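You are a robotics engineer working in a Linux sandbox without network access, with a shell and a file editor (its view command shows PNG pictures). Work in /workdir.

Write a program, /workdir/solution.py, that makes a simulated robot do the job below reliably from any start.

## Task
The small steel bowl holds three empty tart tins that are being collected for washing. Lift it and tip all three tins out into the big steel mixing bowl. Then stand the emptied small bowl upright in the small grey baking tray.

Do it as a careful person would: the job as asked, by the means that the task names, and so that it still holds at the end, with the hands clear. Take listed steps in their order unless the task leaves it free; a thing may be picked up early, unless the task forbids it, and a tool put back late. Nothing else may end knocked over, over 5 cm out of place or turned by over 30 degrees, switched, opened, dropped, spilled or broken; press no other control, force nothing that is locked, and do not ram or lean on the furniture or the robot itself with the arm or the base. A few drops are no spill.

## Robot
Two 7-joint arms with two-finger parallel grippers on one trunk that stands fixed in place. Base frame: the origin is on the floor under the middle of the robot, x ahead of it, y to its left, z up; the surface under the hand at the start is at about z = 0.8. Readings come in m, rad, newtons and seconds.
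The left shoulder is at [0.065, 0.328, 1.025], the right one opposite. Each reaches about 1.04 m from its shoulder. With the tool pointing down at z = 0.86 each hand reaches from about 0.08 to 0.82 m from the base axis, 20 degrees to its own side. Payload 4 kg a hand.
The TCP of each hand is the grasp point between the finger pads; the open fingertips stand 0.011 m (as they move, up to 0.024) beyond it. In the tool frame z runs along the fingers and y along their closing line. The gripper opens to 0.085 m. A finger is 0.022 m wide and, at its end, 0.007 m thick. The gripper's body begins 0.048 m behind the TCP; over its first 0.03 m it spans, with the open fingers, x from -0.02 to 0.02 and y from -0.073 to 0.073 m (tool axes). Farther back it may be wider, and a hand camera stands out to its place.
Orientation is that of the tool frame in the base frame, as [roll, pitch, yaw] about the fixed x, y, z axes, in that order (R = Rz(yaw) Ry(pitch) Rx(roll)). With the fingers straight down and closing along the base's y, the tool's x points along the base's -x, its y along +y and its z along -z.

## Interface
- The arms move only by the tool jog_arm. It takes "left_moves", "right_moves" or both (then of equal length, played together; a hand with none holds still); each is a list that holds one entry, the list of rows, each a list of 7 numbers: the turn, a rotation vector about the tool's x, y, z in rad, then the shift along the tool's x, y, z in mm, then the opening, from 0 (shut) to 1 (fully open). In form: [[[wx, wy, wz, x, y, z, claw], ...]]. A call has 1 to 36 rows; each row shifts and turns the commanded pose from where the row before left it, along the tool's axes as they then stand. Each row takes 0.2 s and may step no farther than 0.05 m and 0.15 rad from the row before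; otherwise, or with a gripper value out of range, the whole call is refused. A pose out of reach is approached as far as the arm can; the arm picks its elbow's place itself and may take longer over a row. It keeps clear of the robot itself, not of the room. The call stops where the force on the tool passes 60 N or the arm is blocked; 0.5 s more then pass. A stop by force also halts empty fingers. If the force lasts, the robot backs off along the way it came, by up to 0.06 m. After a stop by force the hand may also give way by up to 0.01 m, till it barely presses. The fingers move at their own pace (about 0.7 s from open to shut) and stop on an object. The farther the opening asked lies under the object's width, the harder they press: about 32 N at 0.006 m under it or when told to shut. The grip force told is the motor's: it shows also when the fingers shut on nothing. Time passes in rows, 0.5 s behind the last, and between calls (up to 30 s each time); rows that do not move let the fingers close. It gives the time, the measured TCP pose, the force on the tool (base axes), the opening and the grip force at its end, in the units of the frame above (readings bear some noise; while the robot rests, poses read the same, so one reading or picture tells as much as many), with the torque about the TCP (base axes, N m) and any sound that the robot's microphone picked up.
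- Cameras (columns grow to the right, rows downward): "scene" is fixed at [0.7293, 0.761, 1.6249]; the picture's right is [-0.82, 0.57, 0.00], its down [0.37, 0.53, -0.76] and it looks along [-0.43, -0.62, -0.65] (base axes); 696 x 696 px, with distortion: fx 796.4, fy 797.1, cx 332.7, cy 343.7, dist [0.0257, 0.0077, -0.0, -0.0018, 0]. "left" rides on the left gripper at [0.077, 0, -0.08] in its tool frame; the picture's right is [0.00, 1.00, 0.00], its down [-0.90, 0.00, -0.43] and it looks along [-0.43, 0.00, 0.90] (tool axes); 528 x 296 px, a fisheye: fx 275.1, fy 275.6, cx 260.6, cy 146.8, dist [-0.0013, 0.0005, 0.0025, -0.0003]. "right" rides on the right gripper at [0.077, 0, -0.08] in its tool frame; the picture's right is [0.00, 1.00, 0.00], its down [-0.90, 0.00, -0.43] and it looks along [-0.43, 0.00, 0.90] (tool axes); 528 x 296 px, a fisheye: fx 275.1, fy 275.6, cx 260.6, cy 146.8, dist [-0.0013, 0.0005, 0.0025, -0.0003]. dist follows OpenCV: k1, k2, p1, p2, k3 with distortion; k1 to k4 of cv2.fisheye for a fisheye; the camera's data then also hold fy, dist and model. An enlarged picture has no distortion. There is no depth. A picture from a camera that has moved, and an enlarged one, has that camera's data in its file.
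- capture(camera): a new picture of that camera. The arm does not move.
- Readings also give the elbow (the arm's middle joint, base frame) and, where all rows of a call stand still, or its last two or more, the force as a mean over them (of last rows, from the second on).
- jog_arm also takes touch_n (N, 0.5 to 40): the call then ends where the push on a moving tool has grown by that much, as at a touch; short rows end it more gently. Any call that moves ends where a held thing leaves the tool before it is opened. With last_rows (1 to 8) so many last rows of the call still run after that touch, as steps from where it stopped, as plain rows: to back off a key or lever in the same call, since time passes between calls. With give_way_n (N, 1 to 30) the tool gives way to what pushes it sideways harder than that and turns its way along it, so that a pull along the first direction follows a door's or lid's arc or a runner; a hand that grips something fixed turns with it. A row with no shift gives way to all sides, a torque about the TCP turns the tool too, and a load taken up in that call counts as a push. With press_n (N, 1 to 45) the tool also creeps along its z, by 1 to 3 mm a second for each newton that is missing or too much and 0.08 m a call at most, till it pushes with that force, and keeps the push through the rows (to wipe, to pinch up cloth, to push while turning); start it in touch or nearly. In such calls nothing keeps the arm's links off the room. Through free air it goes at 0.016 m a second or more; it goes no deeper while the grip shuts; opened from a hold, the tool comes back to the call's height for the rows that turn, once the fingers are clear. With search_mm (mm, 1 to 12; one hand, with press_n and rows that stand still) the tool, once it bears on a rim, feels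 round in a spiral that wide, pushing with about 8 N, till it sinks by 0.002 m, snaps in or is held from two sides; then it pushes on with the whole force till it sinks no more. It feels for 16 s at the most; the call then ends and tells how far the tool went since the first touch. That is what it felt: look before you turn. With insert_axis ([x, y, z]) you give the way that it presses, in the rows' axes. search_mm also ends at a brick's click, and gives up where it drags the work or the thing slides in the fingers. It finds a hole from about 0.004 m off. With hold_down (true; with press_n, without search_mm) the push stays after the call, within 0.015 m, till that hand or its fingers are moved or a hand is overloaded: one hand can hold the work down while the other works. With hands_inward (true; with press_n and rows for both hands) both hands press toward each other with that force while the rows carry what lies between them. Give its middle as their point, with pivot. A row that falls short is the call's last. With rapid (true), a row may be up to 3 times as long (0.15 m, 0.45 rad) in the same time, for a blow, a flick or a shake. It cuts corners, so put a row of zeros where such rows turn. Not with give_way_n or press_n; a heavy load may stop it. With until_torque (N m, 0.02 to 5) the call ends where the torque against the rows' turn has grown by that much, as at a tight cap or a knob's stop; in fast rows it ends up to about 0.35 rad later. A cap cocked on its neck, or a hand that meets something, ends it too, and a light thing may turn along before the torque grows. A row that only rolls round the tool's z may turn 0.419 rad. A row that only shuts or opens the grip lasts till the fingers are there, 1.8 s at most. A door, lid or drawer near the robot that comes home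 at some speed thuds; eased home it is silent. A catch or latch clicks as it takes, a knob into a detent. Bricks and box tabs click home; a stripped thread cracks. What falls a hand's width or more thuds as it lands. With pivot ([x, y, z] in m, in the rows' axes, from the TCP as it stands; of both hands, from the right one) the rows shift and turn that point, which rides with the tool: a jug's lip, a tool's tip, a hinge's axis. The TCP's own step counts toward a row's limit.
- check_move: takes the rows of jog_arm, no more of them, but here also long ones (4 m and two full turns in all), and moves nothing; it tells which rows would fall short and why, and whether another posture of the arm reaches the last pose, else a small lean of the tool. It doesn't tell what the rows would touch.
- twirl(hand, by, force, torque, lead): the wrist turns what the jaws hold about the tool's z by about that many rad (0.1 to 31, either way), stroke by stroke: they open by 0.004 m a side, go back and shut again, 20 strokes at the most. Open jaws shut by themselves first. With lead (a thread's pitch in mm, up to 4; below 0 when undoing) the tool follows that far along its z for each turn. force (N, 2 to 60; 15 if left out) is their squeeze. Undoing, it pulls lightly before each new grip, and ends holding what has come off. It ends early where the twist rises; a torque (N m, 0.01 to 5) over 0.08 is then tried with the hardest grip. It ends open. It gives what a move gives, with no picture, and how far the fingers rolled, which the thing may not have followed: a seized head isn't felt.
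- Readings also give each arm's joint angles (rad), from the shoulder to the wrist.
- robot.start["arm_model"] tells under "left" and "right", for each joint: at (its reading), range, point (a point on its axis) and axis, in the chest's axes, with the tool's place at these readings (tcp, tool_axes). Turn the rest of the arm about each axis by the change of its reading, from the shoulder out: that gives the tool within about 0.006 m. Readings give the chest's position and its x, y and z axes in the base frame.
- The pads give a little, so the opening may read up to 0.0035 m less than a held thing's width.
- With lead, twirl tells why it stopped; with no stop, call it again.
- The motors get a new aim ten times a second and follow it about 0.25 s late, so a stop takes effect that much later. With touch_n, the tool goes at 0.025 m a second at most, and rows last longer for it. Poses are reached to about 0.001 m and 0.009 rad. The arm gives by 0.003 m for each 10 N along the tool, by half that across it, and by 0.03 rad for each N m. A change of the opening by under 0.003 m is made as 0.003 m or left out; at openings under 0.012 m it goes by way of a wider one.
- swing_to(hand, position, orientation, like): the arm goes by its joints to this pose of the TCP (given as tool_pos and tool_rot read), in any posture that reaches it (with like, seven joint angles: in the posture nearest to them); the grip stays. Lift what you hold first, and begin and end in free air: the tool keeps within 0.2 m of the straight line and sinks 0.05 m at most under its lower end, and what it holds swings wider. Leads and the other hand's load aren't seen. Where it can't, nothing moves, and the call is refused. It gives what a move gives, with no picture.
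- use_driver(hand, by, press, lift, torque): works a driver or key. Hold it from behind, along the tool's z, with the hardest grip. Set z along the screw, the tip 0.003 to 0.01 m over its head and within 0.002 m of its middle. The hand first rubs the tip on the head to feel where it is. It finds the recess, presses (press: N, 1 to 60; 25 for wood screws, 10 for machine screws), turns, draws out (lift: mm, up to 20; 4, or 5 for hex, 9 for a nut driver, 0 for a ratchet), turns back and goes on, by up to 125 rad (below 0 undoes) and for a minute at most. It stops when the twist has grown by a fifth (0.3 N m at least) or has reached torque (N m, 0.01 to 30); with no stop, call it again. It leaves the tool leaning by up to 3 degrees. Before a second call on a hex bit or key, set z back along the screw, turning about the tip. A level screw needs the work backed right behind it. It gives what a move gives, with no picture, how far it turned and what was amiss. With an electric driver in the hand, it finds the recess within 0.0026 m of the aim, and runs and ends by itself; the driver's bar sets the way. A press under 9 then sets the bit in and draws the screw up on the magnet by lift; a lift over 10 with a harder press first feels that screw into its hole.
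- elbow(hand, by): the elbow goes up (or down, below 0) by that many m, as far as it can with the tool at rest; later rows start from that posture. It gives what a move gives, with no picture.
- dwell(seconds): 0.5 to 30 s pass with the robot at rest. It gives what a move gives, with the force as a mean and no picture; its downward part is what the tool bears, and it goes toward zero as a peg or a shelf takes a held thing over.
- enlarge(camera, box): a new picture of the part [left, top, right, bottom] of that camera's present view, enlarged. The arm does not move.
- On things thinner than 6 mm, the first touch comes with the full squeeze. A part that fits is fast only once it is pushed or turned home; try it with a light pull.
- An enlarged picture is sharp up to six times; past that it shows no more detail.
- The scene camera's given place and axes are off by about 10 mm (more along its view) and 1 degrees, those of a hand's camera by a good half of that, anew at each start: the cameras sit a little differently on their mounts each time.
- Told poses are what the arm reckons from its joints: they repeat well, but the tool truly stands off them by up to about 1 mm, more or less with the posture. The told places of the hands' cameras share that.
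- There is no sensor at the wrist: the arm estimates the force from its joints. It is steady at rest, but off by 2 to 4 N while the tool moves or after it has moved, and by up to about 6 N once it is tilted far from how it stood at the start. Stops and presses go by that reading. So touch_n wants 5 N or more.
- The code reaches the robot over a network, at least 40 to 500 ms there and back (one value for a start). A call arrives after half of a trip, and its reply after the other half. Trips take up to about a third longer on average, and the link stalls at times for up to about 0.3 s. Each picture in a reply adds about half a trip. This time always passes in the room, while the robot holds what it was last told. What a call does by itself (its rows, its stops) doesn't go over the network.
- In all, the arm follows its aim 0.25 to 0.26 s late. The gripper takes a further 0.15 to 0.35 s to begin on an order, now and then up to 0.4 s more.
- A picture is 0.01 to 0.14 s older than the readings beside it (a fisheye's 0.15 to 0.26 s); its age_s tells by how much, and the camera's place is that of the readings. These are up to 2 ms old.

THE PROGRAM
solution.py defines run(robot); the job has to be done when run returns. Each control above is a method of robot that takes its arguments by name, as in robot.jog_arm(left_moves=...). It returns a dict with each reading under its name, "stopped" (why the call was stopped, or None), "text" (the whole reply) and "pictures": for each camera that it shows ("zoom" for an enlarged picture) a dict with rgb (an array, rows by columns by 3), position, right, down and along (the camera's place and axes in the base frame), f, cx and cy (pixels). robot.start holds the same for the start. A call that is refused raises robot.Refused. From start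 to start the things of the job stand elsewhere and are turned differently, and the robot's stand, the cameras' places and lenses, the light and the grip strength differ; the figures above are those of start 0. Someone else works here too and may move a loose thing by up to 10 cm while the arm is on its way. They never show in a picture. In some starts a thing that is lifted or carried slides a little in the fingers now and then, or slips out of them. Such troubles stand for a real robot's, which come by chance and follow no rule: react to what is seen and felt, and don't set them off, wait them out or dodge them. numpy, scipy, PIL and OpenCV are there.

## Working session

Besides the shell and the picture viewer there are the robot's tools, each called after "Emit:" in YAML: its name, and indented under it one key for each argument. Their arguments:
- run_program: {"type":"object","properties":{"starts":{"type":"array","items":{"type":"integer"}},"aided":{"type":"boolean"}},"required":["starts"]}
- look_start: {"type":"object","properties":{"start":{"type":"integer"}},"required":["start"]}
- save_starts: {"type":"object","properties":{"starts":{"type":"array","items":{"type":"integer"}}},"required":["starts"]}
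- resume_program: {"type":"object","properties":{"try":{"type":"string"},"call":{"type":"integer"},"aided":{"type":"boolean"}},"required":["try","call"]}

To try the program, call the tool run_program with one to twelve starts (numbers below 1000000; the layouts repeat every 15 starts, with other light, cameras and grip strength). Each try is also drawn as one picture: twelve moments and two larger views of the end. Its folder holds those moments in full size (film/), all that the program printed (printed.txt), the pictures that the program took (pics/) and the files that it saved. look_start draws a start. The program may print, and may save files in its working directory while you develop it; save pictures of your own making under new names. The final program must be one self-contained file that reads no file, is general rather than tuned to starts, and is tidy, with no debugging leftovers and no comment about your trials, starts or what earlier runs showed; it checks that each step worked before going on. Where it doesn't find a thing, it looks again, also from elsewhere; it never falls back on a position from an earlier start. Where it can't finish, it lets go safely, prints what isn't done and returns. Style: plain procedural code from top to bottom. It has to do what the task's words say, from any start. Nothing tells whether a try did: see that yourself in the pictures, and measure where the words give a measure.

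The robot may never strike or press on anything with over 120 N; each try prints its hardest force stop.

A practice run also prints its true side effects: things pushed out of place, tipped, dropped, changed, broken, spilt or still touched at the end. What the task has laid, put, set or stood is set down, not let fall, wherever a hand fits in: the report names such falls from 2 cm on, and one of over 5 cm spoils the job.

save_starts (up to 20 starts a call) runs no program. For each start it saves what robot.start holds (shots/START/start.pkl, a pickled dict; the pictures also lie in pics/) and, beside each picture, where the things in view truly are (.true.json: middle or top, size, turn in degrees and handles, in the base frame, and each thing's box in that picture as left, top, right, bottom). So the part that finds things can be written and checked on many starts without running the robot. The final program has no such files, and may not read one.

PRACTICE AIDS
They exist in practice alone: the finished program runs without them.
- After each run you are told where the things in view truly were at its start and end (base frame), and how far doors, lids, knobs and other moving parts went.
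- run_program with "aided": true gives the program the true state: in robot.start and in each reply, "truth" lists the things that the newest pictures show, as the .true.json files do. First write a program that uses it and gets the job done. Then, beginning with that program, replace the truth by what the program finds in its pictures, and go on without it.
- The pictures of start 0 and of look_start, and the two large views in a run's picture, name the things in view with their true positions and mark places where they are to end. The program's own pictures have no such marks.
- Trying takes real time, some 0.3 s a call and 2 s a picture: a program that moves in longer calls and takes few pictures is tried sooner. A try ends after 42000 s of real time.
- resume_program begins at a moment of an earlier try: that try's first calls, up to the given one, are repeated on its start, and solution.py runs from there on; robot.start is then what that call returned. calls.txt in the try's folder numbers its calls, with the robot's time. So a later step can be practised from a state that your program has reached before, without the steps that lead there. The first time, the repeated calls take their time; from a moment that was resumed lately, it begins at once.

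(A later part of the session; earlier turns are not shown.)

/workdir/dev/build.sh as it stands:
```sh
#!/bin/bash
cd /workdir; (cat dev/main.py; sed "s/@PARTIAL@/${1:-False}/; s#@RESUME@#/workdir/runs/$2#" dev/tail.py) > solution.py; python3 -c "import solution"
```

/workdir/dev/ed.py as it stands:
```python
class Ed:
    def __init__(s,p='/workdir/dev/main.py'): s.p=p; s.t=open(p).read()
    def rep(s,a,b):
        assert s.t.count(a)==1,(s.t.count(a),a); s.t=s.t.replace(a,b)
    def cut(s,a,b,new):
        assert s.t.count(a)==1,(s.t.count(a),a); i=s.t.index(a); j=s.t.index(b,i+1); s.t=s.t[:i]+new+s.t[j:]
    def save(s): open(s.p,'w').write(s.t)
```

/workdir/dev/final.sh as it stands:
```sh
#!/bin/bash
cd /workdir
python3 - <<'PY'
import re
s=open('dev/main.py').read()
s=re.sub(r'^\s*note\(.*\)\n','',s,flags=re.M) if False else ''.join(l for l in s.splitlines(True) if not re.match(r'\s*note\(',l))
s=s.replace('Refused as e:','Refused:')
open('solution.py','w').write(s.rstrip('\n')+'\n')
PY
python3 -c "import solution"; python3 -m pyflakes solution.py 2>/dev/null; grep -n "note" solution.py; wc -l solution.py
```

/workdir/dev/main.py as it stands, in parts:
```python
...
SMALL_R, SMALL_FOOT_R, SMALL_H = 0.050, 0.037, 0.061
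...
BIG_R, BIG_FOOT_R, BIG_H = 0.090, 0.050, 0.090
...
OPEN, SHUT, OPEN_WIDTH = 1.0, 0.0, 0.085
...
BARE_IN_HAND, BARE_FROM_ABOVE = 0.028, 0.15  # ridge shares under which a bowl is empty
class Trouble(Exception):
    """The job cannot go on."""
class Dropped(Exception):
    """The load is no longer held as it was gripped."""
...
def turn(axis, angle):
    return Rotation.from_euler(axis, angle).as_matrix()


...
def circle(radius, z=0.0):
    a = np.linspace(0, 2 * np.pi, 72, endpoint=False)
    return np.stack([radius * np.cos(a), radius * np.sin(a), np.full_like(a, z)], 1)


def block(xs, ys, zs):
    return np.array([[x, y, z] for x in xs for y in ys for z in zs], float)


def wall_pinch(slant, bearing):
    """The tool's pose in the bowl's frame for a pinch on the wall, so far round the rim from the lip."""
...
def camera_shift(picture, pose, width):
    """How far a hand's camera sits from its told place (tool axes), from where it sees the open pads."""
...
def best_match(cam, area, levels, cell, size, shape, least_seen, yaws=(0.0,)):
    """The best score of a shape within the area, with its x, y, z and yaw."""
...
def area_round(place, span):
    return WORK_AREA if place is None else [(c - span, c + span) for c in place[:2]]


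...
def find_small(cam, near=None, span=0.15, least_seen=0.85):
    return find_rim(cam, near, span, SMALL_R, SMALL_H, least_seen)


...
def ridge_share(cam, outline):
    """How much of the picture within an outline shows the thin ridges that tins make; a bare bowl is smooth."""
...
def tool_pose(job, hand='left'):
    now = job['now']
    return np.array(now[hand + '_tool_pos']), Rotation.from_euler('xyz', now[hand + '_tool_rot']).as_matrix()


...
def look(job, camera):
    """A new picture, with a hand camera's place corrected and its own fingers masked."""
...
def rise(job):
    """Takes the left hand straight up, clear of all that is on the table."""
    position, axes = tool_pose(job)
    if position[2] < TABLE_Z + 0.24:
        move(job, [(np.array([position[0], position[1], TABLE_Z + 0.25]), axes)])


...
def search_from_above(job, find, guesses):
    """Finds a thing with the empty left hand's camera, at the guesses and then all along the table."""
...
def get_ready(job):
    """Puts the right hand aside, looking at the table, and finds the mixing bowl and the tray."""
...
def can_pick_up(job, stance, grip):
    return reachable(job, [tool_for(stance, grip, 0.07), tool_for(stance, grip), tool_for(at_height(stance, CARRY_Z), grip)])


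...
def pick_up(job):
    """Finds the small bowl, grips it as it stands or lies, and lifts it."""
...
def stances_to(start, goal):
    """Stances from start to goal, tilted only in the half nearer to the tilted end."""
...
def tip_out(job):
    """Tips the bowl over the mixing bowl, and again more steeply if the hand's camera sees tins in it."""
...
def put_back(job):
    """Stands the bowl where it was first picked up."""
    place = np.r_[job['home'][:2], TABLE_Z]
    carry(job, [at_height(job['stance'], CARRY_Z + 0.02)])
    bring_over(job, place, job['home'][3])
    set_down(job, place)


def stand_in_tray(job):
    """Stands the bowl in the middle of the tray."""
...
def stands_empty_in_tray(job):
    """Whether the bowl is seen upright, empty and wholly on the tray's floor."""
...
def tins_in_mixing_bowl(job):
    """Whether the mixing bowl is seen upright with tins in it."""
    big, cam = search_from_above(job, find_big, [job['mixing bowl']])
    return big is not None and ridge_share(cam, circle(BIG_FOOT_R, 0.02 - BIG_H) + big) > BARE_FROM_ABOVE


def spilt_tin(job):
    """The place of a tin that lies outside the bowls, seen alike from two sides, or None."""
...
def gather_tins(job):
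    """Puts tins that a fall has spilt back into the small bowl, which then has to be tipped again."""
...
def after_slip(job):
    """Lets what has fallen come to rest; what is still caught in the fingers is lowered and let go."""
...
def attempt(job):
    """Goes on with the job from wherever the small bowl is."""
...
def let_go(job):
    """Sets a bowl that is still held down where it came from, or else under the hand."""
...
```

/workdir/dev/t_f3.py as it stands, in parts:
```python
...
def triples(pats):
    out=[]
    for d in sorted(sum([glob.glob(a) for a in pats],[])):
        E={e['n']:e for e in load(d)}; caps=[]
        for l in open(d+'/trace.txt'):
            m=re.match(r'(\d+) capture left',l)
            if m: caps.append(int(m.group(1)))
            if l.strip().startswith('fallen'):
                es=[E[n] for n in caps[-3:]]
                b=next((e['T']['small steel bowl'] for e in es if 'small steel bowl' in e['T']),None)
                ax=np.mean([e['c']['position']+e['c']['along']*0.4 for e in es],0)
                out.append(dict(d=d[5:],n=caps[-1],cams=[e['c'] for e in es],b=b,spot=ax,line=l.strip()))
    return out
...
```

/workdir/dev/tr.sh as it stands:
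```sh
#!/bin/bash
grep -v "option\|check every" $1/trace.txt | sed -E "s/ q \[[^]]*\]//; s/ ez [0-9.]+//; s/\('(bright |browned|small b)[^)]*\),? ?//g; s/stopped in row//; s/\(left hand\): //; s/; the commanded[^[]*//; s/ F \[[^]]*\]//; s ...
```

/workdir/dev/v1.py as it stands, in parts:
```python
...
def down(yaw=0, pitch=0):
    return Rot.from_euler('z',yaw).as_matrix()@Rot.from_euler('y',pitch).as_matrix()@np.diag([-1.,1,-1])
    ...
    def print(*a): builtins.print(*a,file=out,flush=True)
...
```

View /workdir/dev/v.png

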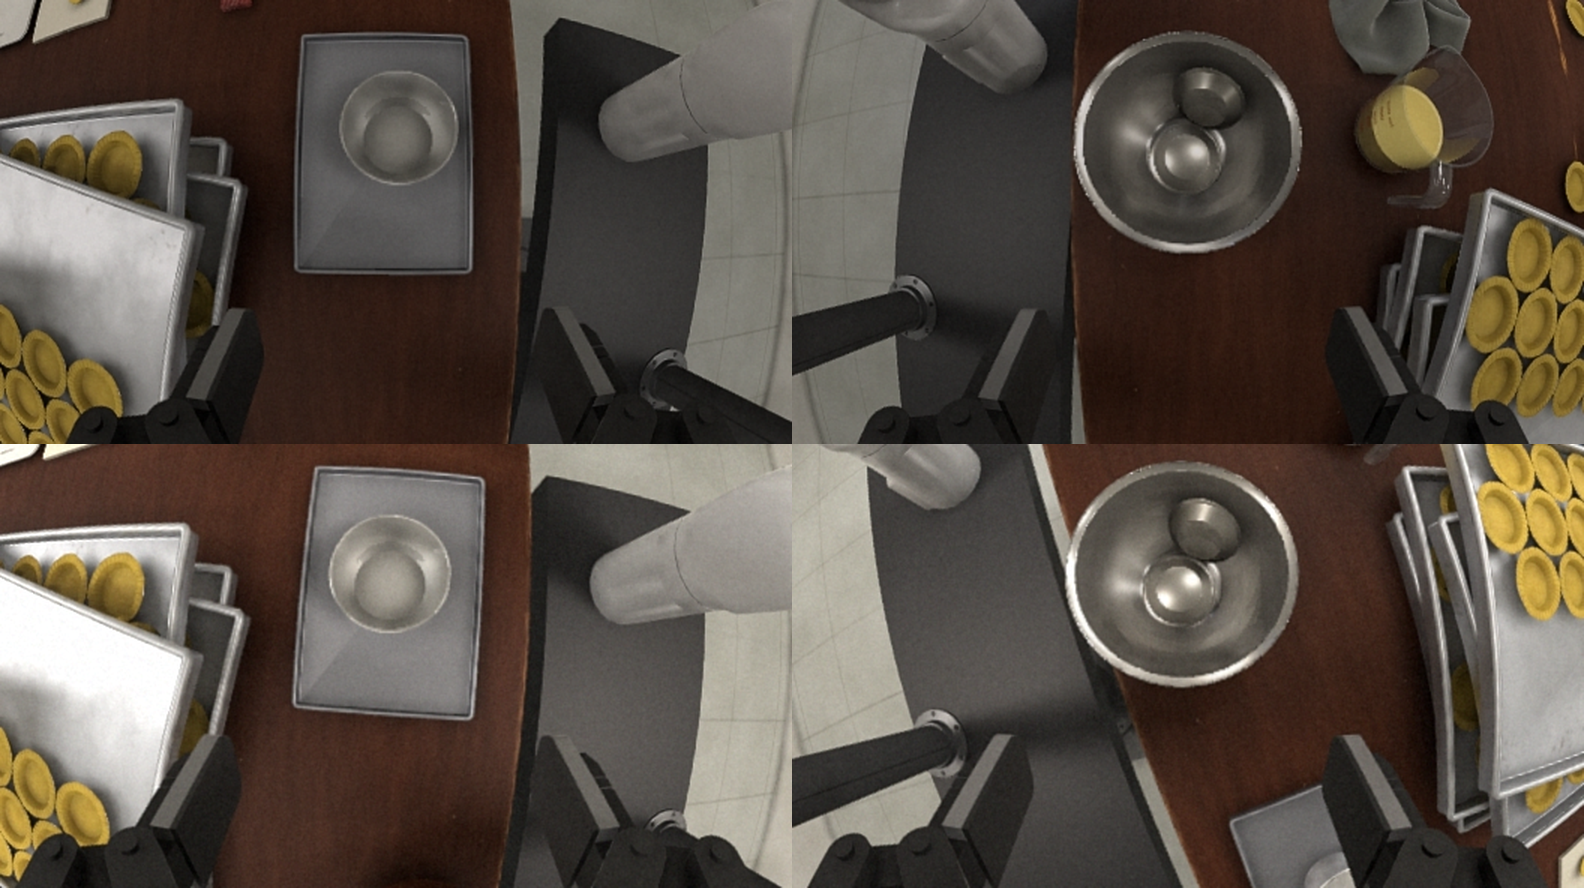

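Emit:
run_program:
  starts: [210,211,212,213,214,215]

```text
start 210: the program ran to its end; ended at 70 s after 37 calls; force stops 0; side effects: none; picture: runs/021_start210/film.png
truly, at the start (base frame, m): small steel bowl middle [0.3, 0.489, 0.83], turned 52.0 degrees; steel mixing bowl middle [0.38, 0.082, 0.845], turned 81.0 degrees; browned tart tin middle [0.3, 0.489, 0.815], turned 52.0 degrees; bright tart tin middle [0.3, 0.489, 0.819], turned 53.0 degrees; small baking tray top [0.421, -0.26, 0.803], turned 92.0 degrees; tart shell middle [0.606, -0.102, 0.841], turned 29.0 degrees; small baking tray middle [0.421, -0.26, 0.808], turned 92.0 degrees; tart shell middle [0.684, -0.013, 0.901], turned 157.0 degrees; tart shell middle [0.661, 0.058, 0.901], turned -30.0 degrees; tart shell middle [0.625, 0.023, 0.841], turned 146.0 degrees; custard jug middle [0.596, 0.223, 0.86], turned -98.0 degrees; tart shell middle [0.631, -0.171, 0.841], turned 59.0 degrees; tart shell middle [0.675, -0.226, 0.871], turned -26.0 degrees
truly, at the end (base frame, m): small steel bowl middle [0.421, -0.256, 0.834], turned 176.0 degrees; steel mixing bowl middle [0.38, 0.082, 0.845], turned 81.0 degrees; bright tart tin middle [0.39, 0.094, 0.831], turned -136.0 degrees; browned tart tin middle [0.351, 0.074, 0.826], turned -86.0 degrees; bright tart tin middle [0.377, 0.079, 0.811], turned 14.0 degrees; small baking tray top [0.421, -0.26, 0.803], turned 92.0 degrees; tart shell middle [0.606, -0.102, 0.841], turned 29.0 degrees; tart shell middle [0.661, 0.058, 0.901], turned -30.0 degrees; tart shell middle [0.625, 0.023, 0.841], turned 146.0 degrees; small baking tray middle [0.421, -0.26, 0.808], turned 92.0 degrees; tart shell middle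 [0.684, -0.013, 0.901], turned 157.0 degrees; tart shell middle [0.639, -0.163, 0.871], turned -165.0 degrees; tart shell middle [0.631, -0.171, 0.841], turned 59.0 degrees; custard jug middle [0.596, 0.223, 0.86], turned -98.0 degrees; tart shell middle [0.671, 0.08, 0.841], turned 97.0 degrees; tart shell middle [0.71, 0.112, 0.901], turned -52.0 degrees
Done: the tins are tipped into the mixing bowl and the small bowl stands in the tray.

start 211: the program ran to its end; ended at 85 s after 34 calls; force stops 0; side effects: none; picture: runs/021_start211/film.png
truly, at the start (base frame, m): small steel bowl middle [0.297, 0.277, 0.83], turned -54.0 degrees; steel mixing bowl middle [0.384, 0.067, 0.845], turned 98.0 degrees; bright tart tin middle [0.297, 0.277, 0.819], turned -52.0 degrees; small baking tray top [0.442, -0.22, 0.803], turned 96.0 degrees; small baking tray middle [0.442, -0.22, 0.808], turned 96.0 degrees; tart shell middle [0.617, -0.052, 0.841], turned 33.0 degrees; tart shell middle [0.646, -0.119, 0.841], turned 62.0 degrees; tart shell middle [0.694, -0.171, 0.871], turned -22.0 degrees; tart shell middle [0.689, 0.042, 0.901], turned 160.0 degrees
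truly, at the end (base frame, m): small steel bowl middle [0.439, -0.224, 0.834], turned 110.0 degrees; steel mixing bowl middle [0.384, 0.067, 0.845], turned 98.0 degrees; bright tart tin middle [0.377, 0.078, 0.829], turned -116.0 degrees; browned tart tin middle [0.376, 0.077, 0.824], turned -109.0 degrees; bright tart tin middle [0.381, 0.064, 0.811], turned 47.0 degrees; small baking tray top [0.442, -0.22, 0.803], turned 96.0 degrees; small baking tray middle [0.442, -0.22, 0.808], turned 96.0 degrees; tart shell middle [0.617, -0.052, 0.841], turned 33.0 degrees; tart shell middle [0.653, -0.11, 0.871], turned -162.0 degrees; tart shell middle [0.629, 0.074, 0.841], turned 149.0 degrees; tart shell middle [0.663, 0.111, 0.901], turned -27.0 degrees; tart shell middle [0.689, 0.042, 0.901], turned 160.0 degrees; tart shell middle [0.646, -0.119, 0.841], turned 62.0 degrees
Done: the tins are tipped into the mixing bowl and the small bowl stands in the tray.

start 212: the program ran to its end; ended at 83 s after 34 calls; force stops 0; side effects: none; picture: runs/021_start212/film.png
truly, at the start (base frame, m): small steel bowl middle [0.338, 0.241, 0.83], turned 164.0 degrees; steel mixing bowl middle [0.355, -0.043, 0.845], turned 14.0 degrees; bright tart tin middle [0.338, 0.241, 0.819], turned 166.0 degrees; small baking tray top [0.381, -0.331, 0.803], turned 93.0 degrees; custard jug middle [0.554, 0.152, 0.86], turned -97.0 degrees; tart shell middle [0.564, -0.174, 0.841], turned 29.0 degrees; tart shell middle [0.642, -0.084, 0.901], turned 157.0 degrees; tart shell middle [0.62, -0.013, 0.901], turned -30.0 degrees; tart shell middle [0.634, -0.297, 0.871], turned -26.0 degrees; tart shell middle [0.669, 0.041, 0.901], turned -52.0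 degrees; small baking tray middle [0.381, -0.331, 0.808], turned 93.0 degrees; tart shell middle [0.584, -0.048, 0.841], turned 146.0 degrees; tart shell middle [0.713, -0.099, 0.901], turned -175.0 degrees; tart shell middle [0.691, -0.028, 0.901], turned -90.0 degrees; tart shell middle [0.629, 0.009, 0.841], turned 97.0 degrees; grey rag middle [0.595, 0.329, 0.813], its own corners [[0.628, 0.317, 0.801], [0.618, 0.398, 0.816], [0.582, 0.416, 0.817], [0.54, 0.253, 0.801]], 35% lying open
truly, at the end (base frame, m): small steel bowl middle [0.376, -0.335, 0.834], turned -29.0 degrees; steel mixing bowl middle [0.355, -0.043, 0.845], turned 14.0 degrees; bright tart tin middle [0.343, -0.032, 0.827], turned 17.0 degrees; browned tart tin middle [0.395, -0.023, 0.835], turned -161.0 degrees; bright tart tin middle [0.35, -0.049, 0.815], turned -148.0 degrees; small baking tray top [0.381, -0.331, 0.803], turned 93.0 degrees; small baking tray middle [0.381, -0.331, 0.808], turned 93.0 degrees; tart shell middle [0.564, -0.174, 0.841], turned 29.0 degrees; tart shell middle [0.584, -0.048, 0.841], turned 146.0 degrees; tart shell middle [0.62, -0.013, 0.901], turned -30.0 degrees; tart shell middle [0.642, -0.084, 0.901], turned 157.0 degrees; pastry brush middle [0.568, -0.593, 0.806], turned 97.0 degrees; custard jug middle [0.554, 0.152, 0.86], turned -97.0 degrees; tart shell middle [0.598, -0.234, 0.871], turned -165.0 degrees
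Done: the tins are tipped into the mixing bowl and the small bowl stands in the tray.

start 213: the program ran to its end; ended at 86 s after 34 calls; force stops 0; side effects: none; picture: runs/021_start213/film.png
truly, at the start (base frame, m): small steel bowl middle [0.362, 0.314, 0.83], turned -34.0 degrees; steel mixing bowl middle [0.364, 0.123, 0.845], turned 16.0 degrees; bright tart tin middle [0.362, 0.314, 0.819], turned -32.0 degrees; small baking tray top [0.418, -0.26, 0.803], turned 96.0 degrees; custard jug middle [0.565, 0.232, 0.86], turned -94.0 degrees; tart shell middle [0.639, 0.07, 0.901], turned -27.0 degrees; tart shell middle [0.685, 0.127, 0.901], turned -49.0 degrees; tart shell middle [0.593, -0.093, 0.841], turned 32.0 degrees; small baking tray middle [0.418, -0.26, 0.808], turned 96.0 degrees; tart shell middle [0.666, 0.001, 0.901], turned 160.0 degrees; tart shell middle [0.622, -0.16, 0.841], turned 62.0 degrees; grey rag middle [0.597, 0.411, 0.813], its own corners [[0.63, 0.4, 0.801], [0.615, 0.481, 0.816], [0.578, 0.497, 0.817], [0.545, 0.331, 0.801]], 35% lying open; tart shell middle [0.648, 0.093, 0.841], turned 100.0 degrees; tart shell middle [0.605, 0.033, 0.841], turned 149.0 degrees; tart shell middle [0.669, -0.212, 0.871], turned -23.0 degrees; tart shell middle [0.711, 0.059, 0.901], turned -87.0 degrees
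truly, at the end (base frame, m): small steel bowl middle [0.417, -0.26, 0.834], turned 127.0 degrees; steel mixing bowl middle [0.364, 0.123, 0.845], turned 16.0 degrees; bright tart tin middle [0.356, 0.122, 0.828], turned -147.0 degrees; browned tart tin middle [0.356, 0.122, 0.824], turned -147.0 degrees; bright tart tin middle [0.361, 0.121, 0.811], turned 69.0 degrees; small baking tray top [0.418, -0.26, 0.803], turned 96.0 degrees; tart shell middle [0.639, 0.07, 0.901], turned -27.0 degrees; tart shell middle [0.605, 0.033, 0.841], turned 149.0 degrees; tart shell middle [0.593, -0.093, 0.841], turned 32.0 degrees; tart shell middle [0.666, 0.001, 0.901], turned 160.0 degrees; custard jug middle [0.565, 0.232, 0.86], turned -94.0 degrees; tart shell middle [0.629, -0.151, 0.871], turned -162.0 degrees; tart shell middle [0.648, 0.093, 0.841], turned 100.0 degrees; tart shell middle [0.685, 0.127, 0.901], turned -49.0 degrees; tart shell middle [0.711, 0.059, 0.901], turned -87.0 degrees; small baking tray middle [0.418, -0.26, 0.808], turned 96.0 degrees
Done: the tins are tipped into the mixing bowl and the small bowl stands in the tray.

start 214: the program ran to its end; ended at 78 s after 37 calls; force stops 0; side effects: none; picture: runs/021_start214/film.png
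truly, at the start (base frame, m): small steel bowl middle [0.199, 0.411, 0.83], turned -173.0 degrees; steel mixing bowl middle [0.275, 0.143, 0.845], turned -1.0 degrees; bright tart tin middle [0.199, 0.411, 0.811], turned -173.0 degrees; browned tart tin middle [0.199, 0.411, 0.815], turned -173.0 degrees; bright tart tin middle [0.199, 0.411, 0.819], turned -172.0 degrees; small baking tray top [0.359, -0.267, 0.803], turned 96.0 degrees; tart shell middle [0.577, 0.065, 0.901], turned -26.0 degrees; tart shell middle [0.604, -0.003, 0.901], turned 161.0 degrees; tart shell middle [0.649, 0.055, 0.901], turned -86.0 degrees; tart shell middle [0.622, 0.122, 0.901], turned -48.0 degrees; tart shell middle [0.544, 0.028, 0.841], turned 150.0 degrees; tart shell middle [0.676, -0.014, 0.901], turned -171.0 degrees; tart shell middle [0.532, -0.098, 0.841], turned 33.0 degrees; tart shell middle [0.585, 0.088, 0.841], turned 101.0 degrees; tart shell middle [0.694, 0.111, 0.901], turned 92.0 degrees; tart shell middle [0.72, 0.043, 0.901], turned 112.0 degrees
truly, at the end (base frame, m): small steel bowl middle [0.36, -0.277, 0.834], turned -60.0 degrees; steel mixing bowl middle [0.275, 0.143, 0.845], turned -1.0 degrees; bright tart tin middle [0.267, 0.14, 0.823], turned -97.0 degrees; browned tart tin middle [0.278, 0.143, 0.816], turned -137.0 degrees; small baking tray top [0.359, -0.267, 0.803], turned 96.0 degrees; tart shell middle [0.577, 0.065, 0.901], turned -26.0 degrees; tart shell middle [0.544, 0.028, 0.841], turned 150.0 degrees; custard jug middle [0.501, 0.226, 0.86], turned -94.0 degrees; tart shell middle [0.532, -0.098, 0.841], turned 33.0 degrees; tart shell middle [0.604, -0.003, 0.901], turned 161.0 degrees; tart shell middle [0.585, 0.088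, 0.841], turned 101.0 degrees; tart shell middle [0.622, 0.122, 0.901], turned -48.0 degrees; tart shell middle [0.569, -0.156, 0.871], turned -162.0 degrees; small baking tray middle [0.359, -0.267, 0.808], turned 96.0 degrees; pastry brush middle [0.562, -0.516, 0.806], turned 100.0 degrees; tart shell middle [0.649, 0.055, 0.901], turned -86.0 degrees
Done: the tins are tipped into the mixing bowl and the small bowl stands in the tray.

start 215: the program ran to its end; ended at 81 s after 37 calls; force stops 0; side effects: none; picture: runs/021_start215/film.png
truly, at the start (base frame, m): small steel bowl middle [0.418, 0.3, 0.83], turned 55.0 degrees; steel mixing bowl middle [0.384, 0.063, 0.845], turned -138.0 degrees; bright tart tin middle [0.418, 0.3, 0.819], turned 57.0 degrees; small baking tray top [0.448, -0.254, 0.803], turned 97.0 degrees; small baking tray middle [0.448, -0.254, 0.808], turned 97.0 degrees; tart shell middle [0.62, -0.084, 0.841], turned 33.0 degrees; tart shell middle [0.692, 0.011, 0.901], turned 161.0 degrees; tart shell middle [0.664, 0.08, 0.901], turned -26.0 degrees; tart shell middle [0.651, -0.15, 0.841], turned 63.0 degrees; tart shell middle [0.631, 0.043, 0.841], turned 150.0 degrees
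truly, at the end (base frame, m): small steel bowl middle [0.443, -0.255, 0.834], turned -97.0 degrees; steel mixing bowl middle [0.384, 0.063, 0.845], turned -138.0 degrees; bright tart tin middle [0.408, 0.066, 0.837], turned 99.0 degrees; browned tart tin middle [0.381, 0.054, 0.824], turned -3.0 degrees; bright tart tin middle [0.384, 0.062, 0.811], turned -94.0 degrees; small baking tray top [0.448, -0.254, 0.803], turned 97.0 degrees; small baking tray middle [0.448, -0.254, 0.808], turned 97.0 degrees; tart shell middle [0.62, -0.084, 0.841], turned 33.0 degrees; tart shell middle [0.631, 0.043, 0.841], turned 150.0 degrees; tart shell middle [0.664, 0.08, 0.901], turned -26.0 degrees; tart shell middle [0.692, 0.011, 0.901], turned 161.0 degrees; tart shell middle [0.658, -0.141, 0.871], turned -161.0 degrees; tart shell middle [0.651, -0.15, 0.841], turned 63.0 degrees; custard jug middle [0.587, 0.241, 0.86], turned -93.0 degrees; tart shell middle [0.672, 0.103, 0.841], turned 101.0 degrees
Done: the tins are tipped into the mixing bowl and the small bowl stands in the tray.
```

```bash
cd /workdir && grep -h "held thing left" runs/0{0,1}*/trace.txt /dev/null -H | sed -E "s/ q \[[^]]*\]//; s/ ez [0-9.]+//; s/ F \[[^]]*\]//; s/runs\///; s/\/trace.txt//" | cut -c1-190 | head -30; python3 - <<'PY'
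import re,ast
s=open('/workdir/solution.py').read()
t=ast.parse(s)
names=[]
for n in t.body:
    if isinstance(n,(ast.FunctionDef,ast.ClassDef)): names.append(n.name)
    elif isinstance(n,ast.Assign):
        for x in ast.walk(n.targets[0]):
            if isinstance(x,ast.Name): names.append(x.id)
print('unused',[n for n in names if len(re.findall(r'\b'+n+r'\b',s))<2])
for f in t.body:
    if isinstance(f,ast.FunctionDef):
        st={x.id for x in ast.walk(f) if isinstance(x,ast.Name) and isinstance(x.ctx,ast.Store)}|{a.arg for a in f.args.args}
        ld={x.id for x in ast.walk(f) if isinstance(x,ast.Name) and isinstance(x.ctx,ast.Load)}
        if st-ld-{'_'}: print(f.name,st-ld)
print(max(map(len,s.splitlines())), sum(len(l)>130 for l in s.splitlines()))
PY
```

```text
007_start23:41 jog_arm 19 t 62.9 p [0.3307, -0.0648, 0.9904] w 0.0 25.6 STOP stopped in row 12 (left hand): the held thing left the tool; the commanded pose is now the measured one [('small 
010_start136:14 jog_arm 7 t 35.0 p [0.3449, 0.2819, 0.9939] w 0.0 35.3 STOP stopped in row 7 (left hand): the held thing left the tool; the commanded pose is now the measured one [('small s'
012_start141:50 jog_arm 28 t 148.3 p [0.3925, 0.3451, 1.0005] w 0.0 17.6 STOP stopped in row 21 (left hand): the held thing left the tool; the commanded pose is now the measured one [('small
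015_start154:59 jog_arm 16 t 138.0 p [0.3622, -0.2719, 0.8657] w 0.0036 30.7 STOP stopped in row 16 (left hand): the held thing left the tool; the commanded pose is now the measured one [('s
015_start156:14 jog_arm 7 t 37.5 p [0.4025, 0.4596, 0.9758] w 0.0 26.7 STOP stopped in row 7 (left hand): the held thing left the tool; the commanded pose is now the measured one [('small s'
015_start156:64 jog_arm 8 t 143.8 p [0.3869, -0.0198, 0.9536] w 0.0252 1.8 STOP stopped in row 5 (left hand): the held thing left the tool; the commanded pose is now the measured one [('smal
015_start156:93 jog_arm 8 t 217.3 p [0.3871, -0.0209, 0.975] w 0.0484 1.1 STOP stopped in row 6 (left hand): the held thing left the tool; the commanded pose is now the measured one [('small
017_start151:59 jog_arm 36 t 319.4 p [0.3851, 0.1753, 0.9056] w 0.0196 22.5 STOP stopped in row 21 (left hand): the held thing left the tool; the commanded pose is now the measured one [('sm
unused []
137 3
```

```bash
cd /workdir && python3 - <<'PY'
import sys; sys.path.insert(0,'dev')
from ed import Ed
e=Ed()
e.rep('''        if job['holding'] and job['now']['left_gripper_width'] < job['grip']['widths'][0]:
            job['holding'] = False
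            raise Dropped('it slipped out of the fingers')
        if job['now']['stopped']:
            return False
''','''        stopped = job['now']['stopped'] or ''
        if job['holding'] and ('left the tool' in stopped or job['now']['left_gripper_width'] < job['grip']['widths'][0]):
            job['holding'] = False
            raise Dropped('it slipped out of the fingers')
        if stopped:
            return False
''')
e.cut('def tins_in_mixing_bowl(job):','def spilt_tin(job):','''def tins_in_mixing_bowl(job):
    """Finds the mixing bowl anew from above and tells whether tins are seen in it."""
    big, cam = search_from_above(job, find_big, [job['mixing bowl']])
    if big is None:
        return False
    job['mixing bowl'] = big
    return ridge_share(cam, circle(BIG_FOOT_R, 0.02 - BIG_H) + big) > BARE_FROM_ABOVE


''')
e.cut('def attempt(job):','def let_go(job):','''def attempt(job):
    """Goes on with the job from wherever the small bowl is."""
    job['stood'] = False
    pick_up(job)
    if not job['emptied'] and job['grip']['hover']:
        tip_out(job)
    if not job['emptied']:
        put_back(job)
        return
    stand_in_tray(job)
    job['stood'] = stands_empty_in_tray(job)
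    if job['stood']:
        arrived = tins_in_mixing_bowl(job)
        if job['slipped'] or not arrived:
            gather_tins(job)
        if job['emptied'] and not arrived:
            job['emptied'] = False
            raise Trouble('no tins are seen in the mixing bowl')


def do_job(job):
    get_ready(job)
    for _ in range(6):
        try:
            attempt(job)
        except Dropped:
            after_slip(job)
        if job['emptied'] and job['stood']:
            return
    raise Trouble('it did not work in six attempts')


''')
e.rep('''        print('Not done:', ' and '.join(step for key, step in steps.items() if not job[key]), f'({trouble}).')
''','''        undone = [step for key, step in steps.items() if not job[key]] or ['checking the result']
        print('Not done:', ' and '.join(undone), f'({trouble}).')
''')
e.rep('''RIM_TO_FOOT = {'pose': (np.array([-0.040, 0, -SMALL_H / 2]), np.array([[0.0, 0, 1], [1, 0, 0], [0, 1, 0]])), 'claw': OPEN,
               'widths': (0.05, 0.07), 'hover': radians(75), 'rest': radians(40)}
ACROSS_TIN = {'pose': (np.array([0, 0, 0.008]), turn('x', np.pi)), 'claw': OPEN, 'widths': (0.06, 0.075), 'hover': None, 'rest': 0.0}
''','''RIM_TO_FOOT = {'pose': (np.array([-0.040, 0, -SMALL_H / 2]), np.array([[0.0, 0, 1], [1, 0, 0], [0, 1, 0]])),
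               'claw': OPEN, 'widths': (0.05, 0.07), 'hover': radians(75), 'rest': radians(40)}
ACROSS_TIN = {'pose': (np.array([0, 0, 0.008]), turn('x', np.pi)),
              'claw': OPEN, 'widths': (0.06, 0.075), 'hover': None, 'rest': 0.0}
''')
e.rep('''SLANTED = {'pose': wall_pinch(radians(30), radians(-135)), 'claw': 0.5, 'widths': (0.001, 0.012),
           'hover': radians(30), 'rest': 0.0}
STRAIGHT = {'pose': wall_pinch(0.0, np.pi), 'claw': 0.3, 'widths': (0.001, 0.012), 'hover': None, 'rest': 0.0}
''','''SLANTED = {'pose': wall_pinch(radians(30), radians(-135)),
           'claw': 0.5, 'widths': (0.001, 0.012), 'hover': radians(30), 'rest': 0.0}
STRAIGHT = {'pose': wall_pinch(0.0, np.pi),
            'claw': 0.3, 'widths': (0.001, 0.012), 'hover': None, 'rest': 0.0}
''')
e.rep('''HAND_CORNERS = np.vstack([block((-0.013, 0.013), (-0.05, 0.05), (-0.025,)), block((-0.02, 0.02), (-0.068, 0.068), (-0.05, -0.08)),
                          block((-0.04,), (0,), (-0.06,)), block((-0.056,), (-0.02, 0.02), (-0.08, -0.12))])
''','''HAND_CORNERS = np.vstack([block((-0.013, 0.013), (-0.05, 0.05), (-0.025,)),
                          block((-0.02, 0.02), (-0.068, 0.068), (-0.05, -0.08)),
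                          block((-0.04,), (0,), (-0.06,)),
                          block((-0.056,), (-0.02, 0.02), (-0.08, -0.12))])
''')
e.rep('''# Grips: the tool's pose in the bowl's frame, the opening before it, the widths that show a hold,
# and the tilts at which the bowl is held over the mixing bowl and is set down.
''','''# Grips: the tool's pose in the held thing's frame, the opening before it, the widths that show a hold,
# and the tilts at which the thing is held over the mixing bowl (None: no grip to tip with) and is set down.
''')
e.rep("# ---------------------------------------------------------------- the steps\n","# ---------------------------------------------------------------- picking up\n")
e.rep("def stances_to(start, goal):","# ---------------------------------------------------------------- tipping and setting down\n\ndef stances_to(start, goal):")
e.rep("def spilt_tin(job):","# ---------------------------------------------------------------- after a slip\n\ndef spilt_tin(job):")
i=e.t.index('def get_ready(job):'); j=e.t.index('def can_pick_up(')
ready=e.t[i:j]; e.t=e.t[:i]+e.t[j:]
e.rep("def attempt(job):","# ---------------------------------------------------------------- the job\n\n"+ready+"def attempt(job):")
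e.save()
PY
awk 'length>126{print FILENAME": "FNR": "length}' dev/main.py; dev/build.sh False 015_start151
```

```text
dev/main.py: 328: 127
dev/main.py: 329: 137
dev/main.py: 683: 128
dev/main.py: 915: 135
dev/main.py: 968: 130
```

Emit:
resume_program:
  try: "015_start151"
  call: 65
  aided: true

```text
start 151: the program ran to its end; ended at 465 s after 115 calls; force stops 0; side effects: none; picture: runs/022_start151/film.png
truly, at the start (base frame, m): small steel bowl middle [0.297, 0.277, 0.83], turned -54.0 degrees; steel mixing bowl middle [0.384, 0.067, 0.845], turned 98.0 degrees; bright tart tin middle [0.297, 0.277, 0.819], turned -52.0 degrees; small baking tray top [0.442, -0.22, 0.803], turned 96.0 degrees; small baking tray middle [0.442, -0.22, 0.808], turned 96.0 degrees; tart shell middle [0.617, -0.052, 0.841], turned 33.0 degrees; tart shell middle [0.646, -0.119, 0.841], turned 62.0 degrees; custard jug middle [0.588, 0.273, 0.86], turned -94.0 degrees; tart shell middle [0.694, -0.171, 0.871], turned -22.0 degrees; tart shell middle [0.663, 0.111, 0.901], turned -27.0 degrees
truly, at the end (base frame, m): small steel bowl middle [0.433, -0.222, 0.834], turned 84.0 degrees; steel mixing bowl middle [0.391, 0.05, 0.845], turned 99.0 degrees; bright tart tin middle [0.38, 0.038, 0.812], turned 174.0 degrees; browned tart tin middle [0.409, 0.087, 0.832], turned 34.0 degrees; bright tart tin middle [0.383, 0.041, 0.817], turned 28.0 degrees; small baking tray top [0.442, -0.22, 0.803], turned 96.0 degrees; small baking tray middle [0.442, -0.22, 0.808], turned 96.0 degrees
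The load slipped in the fingers; it is picked up again.
Done
```

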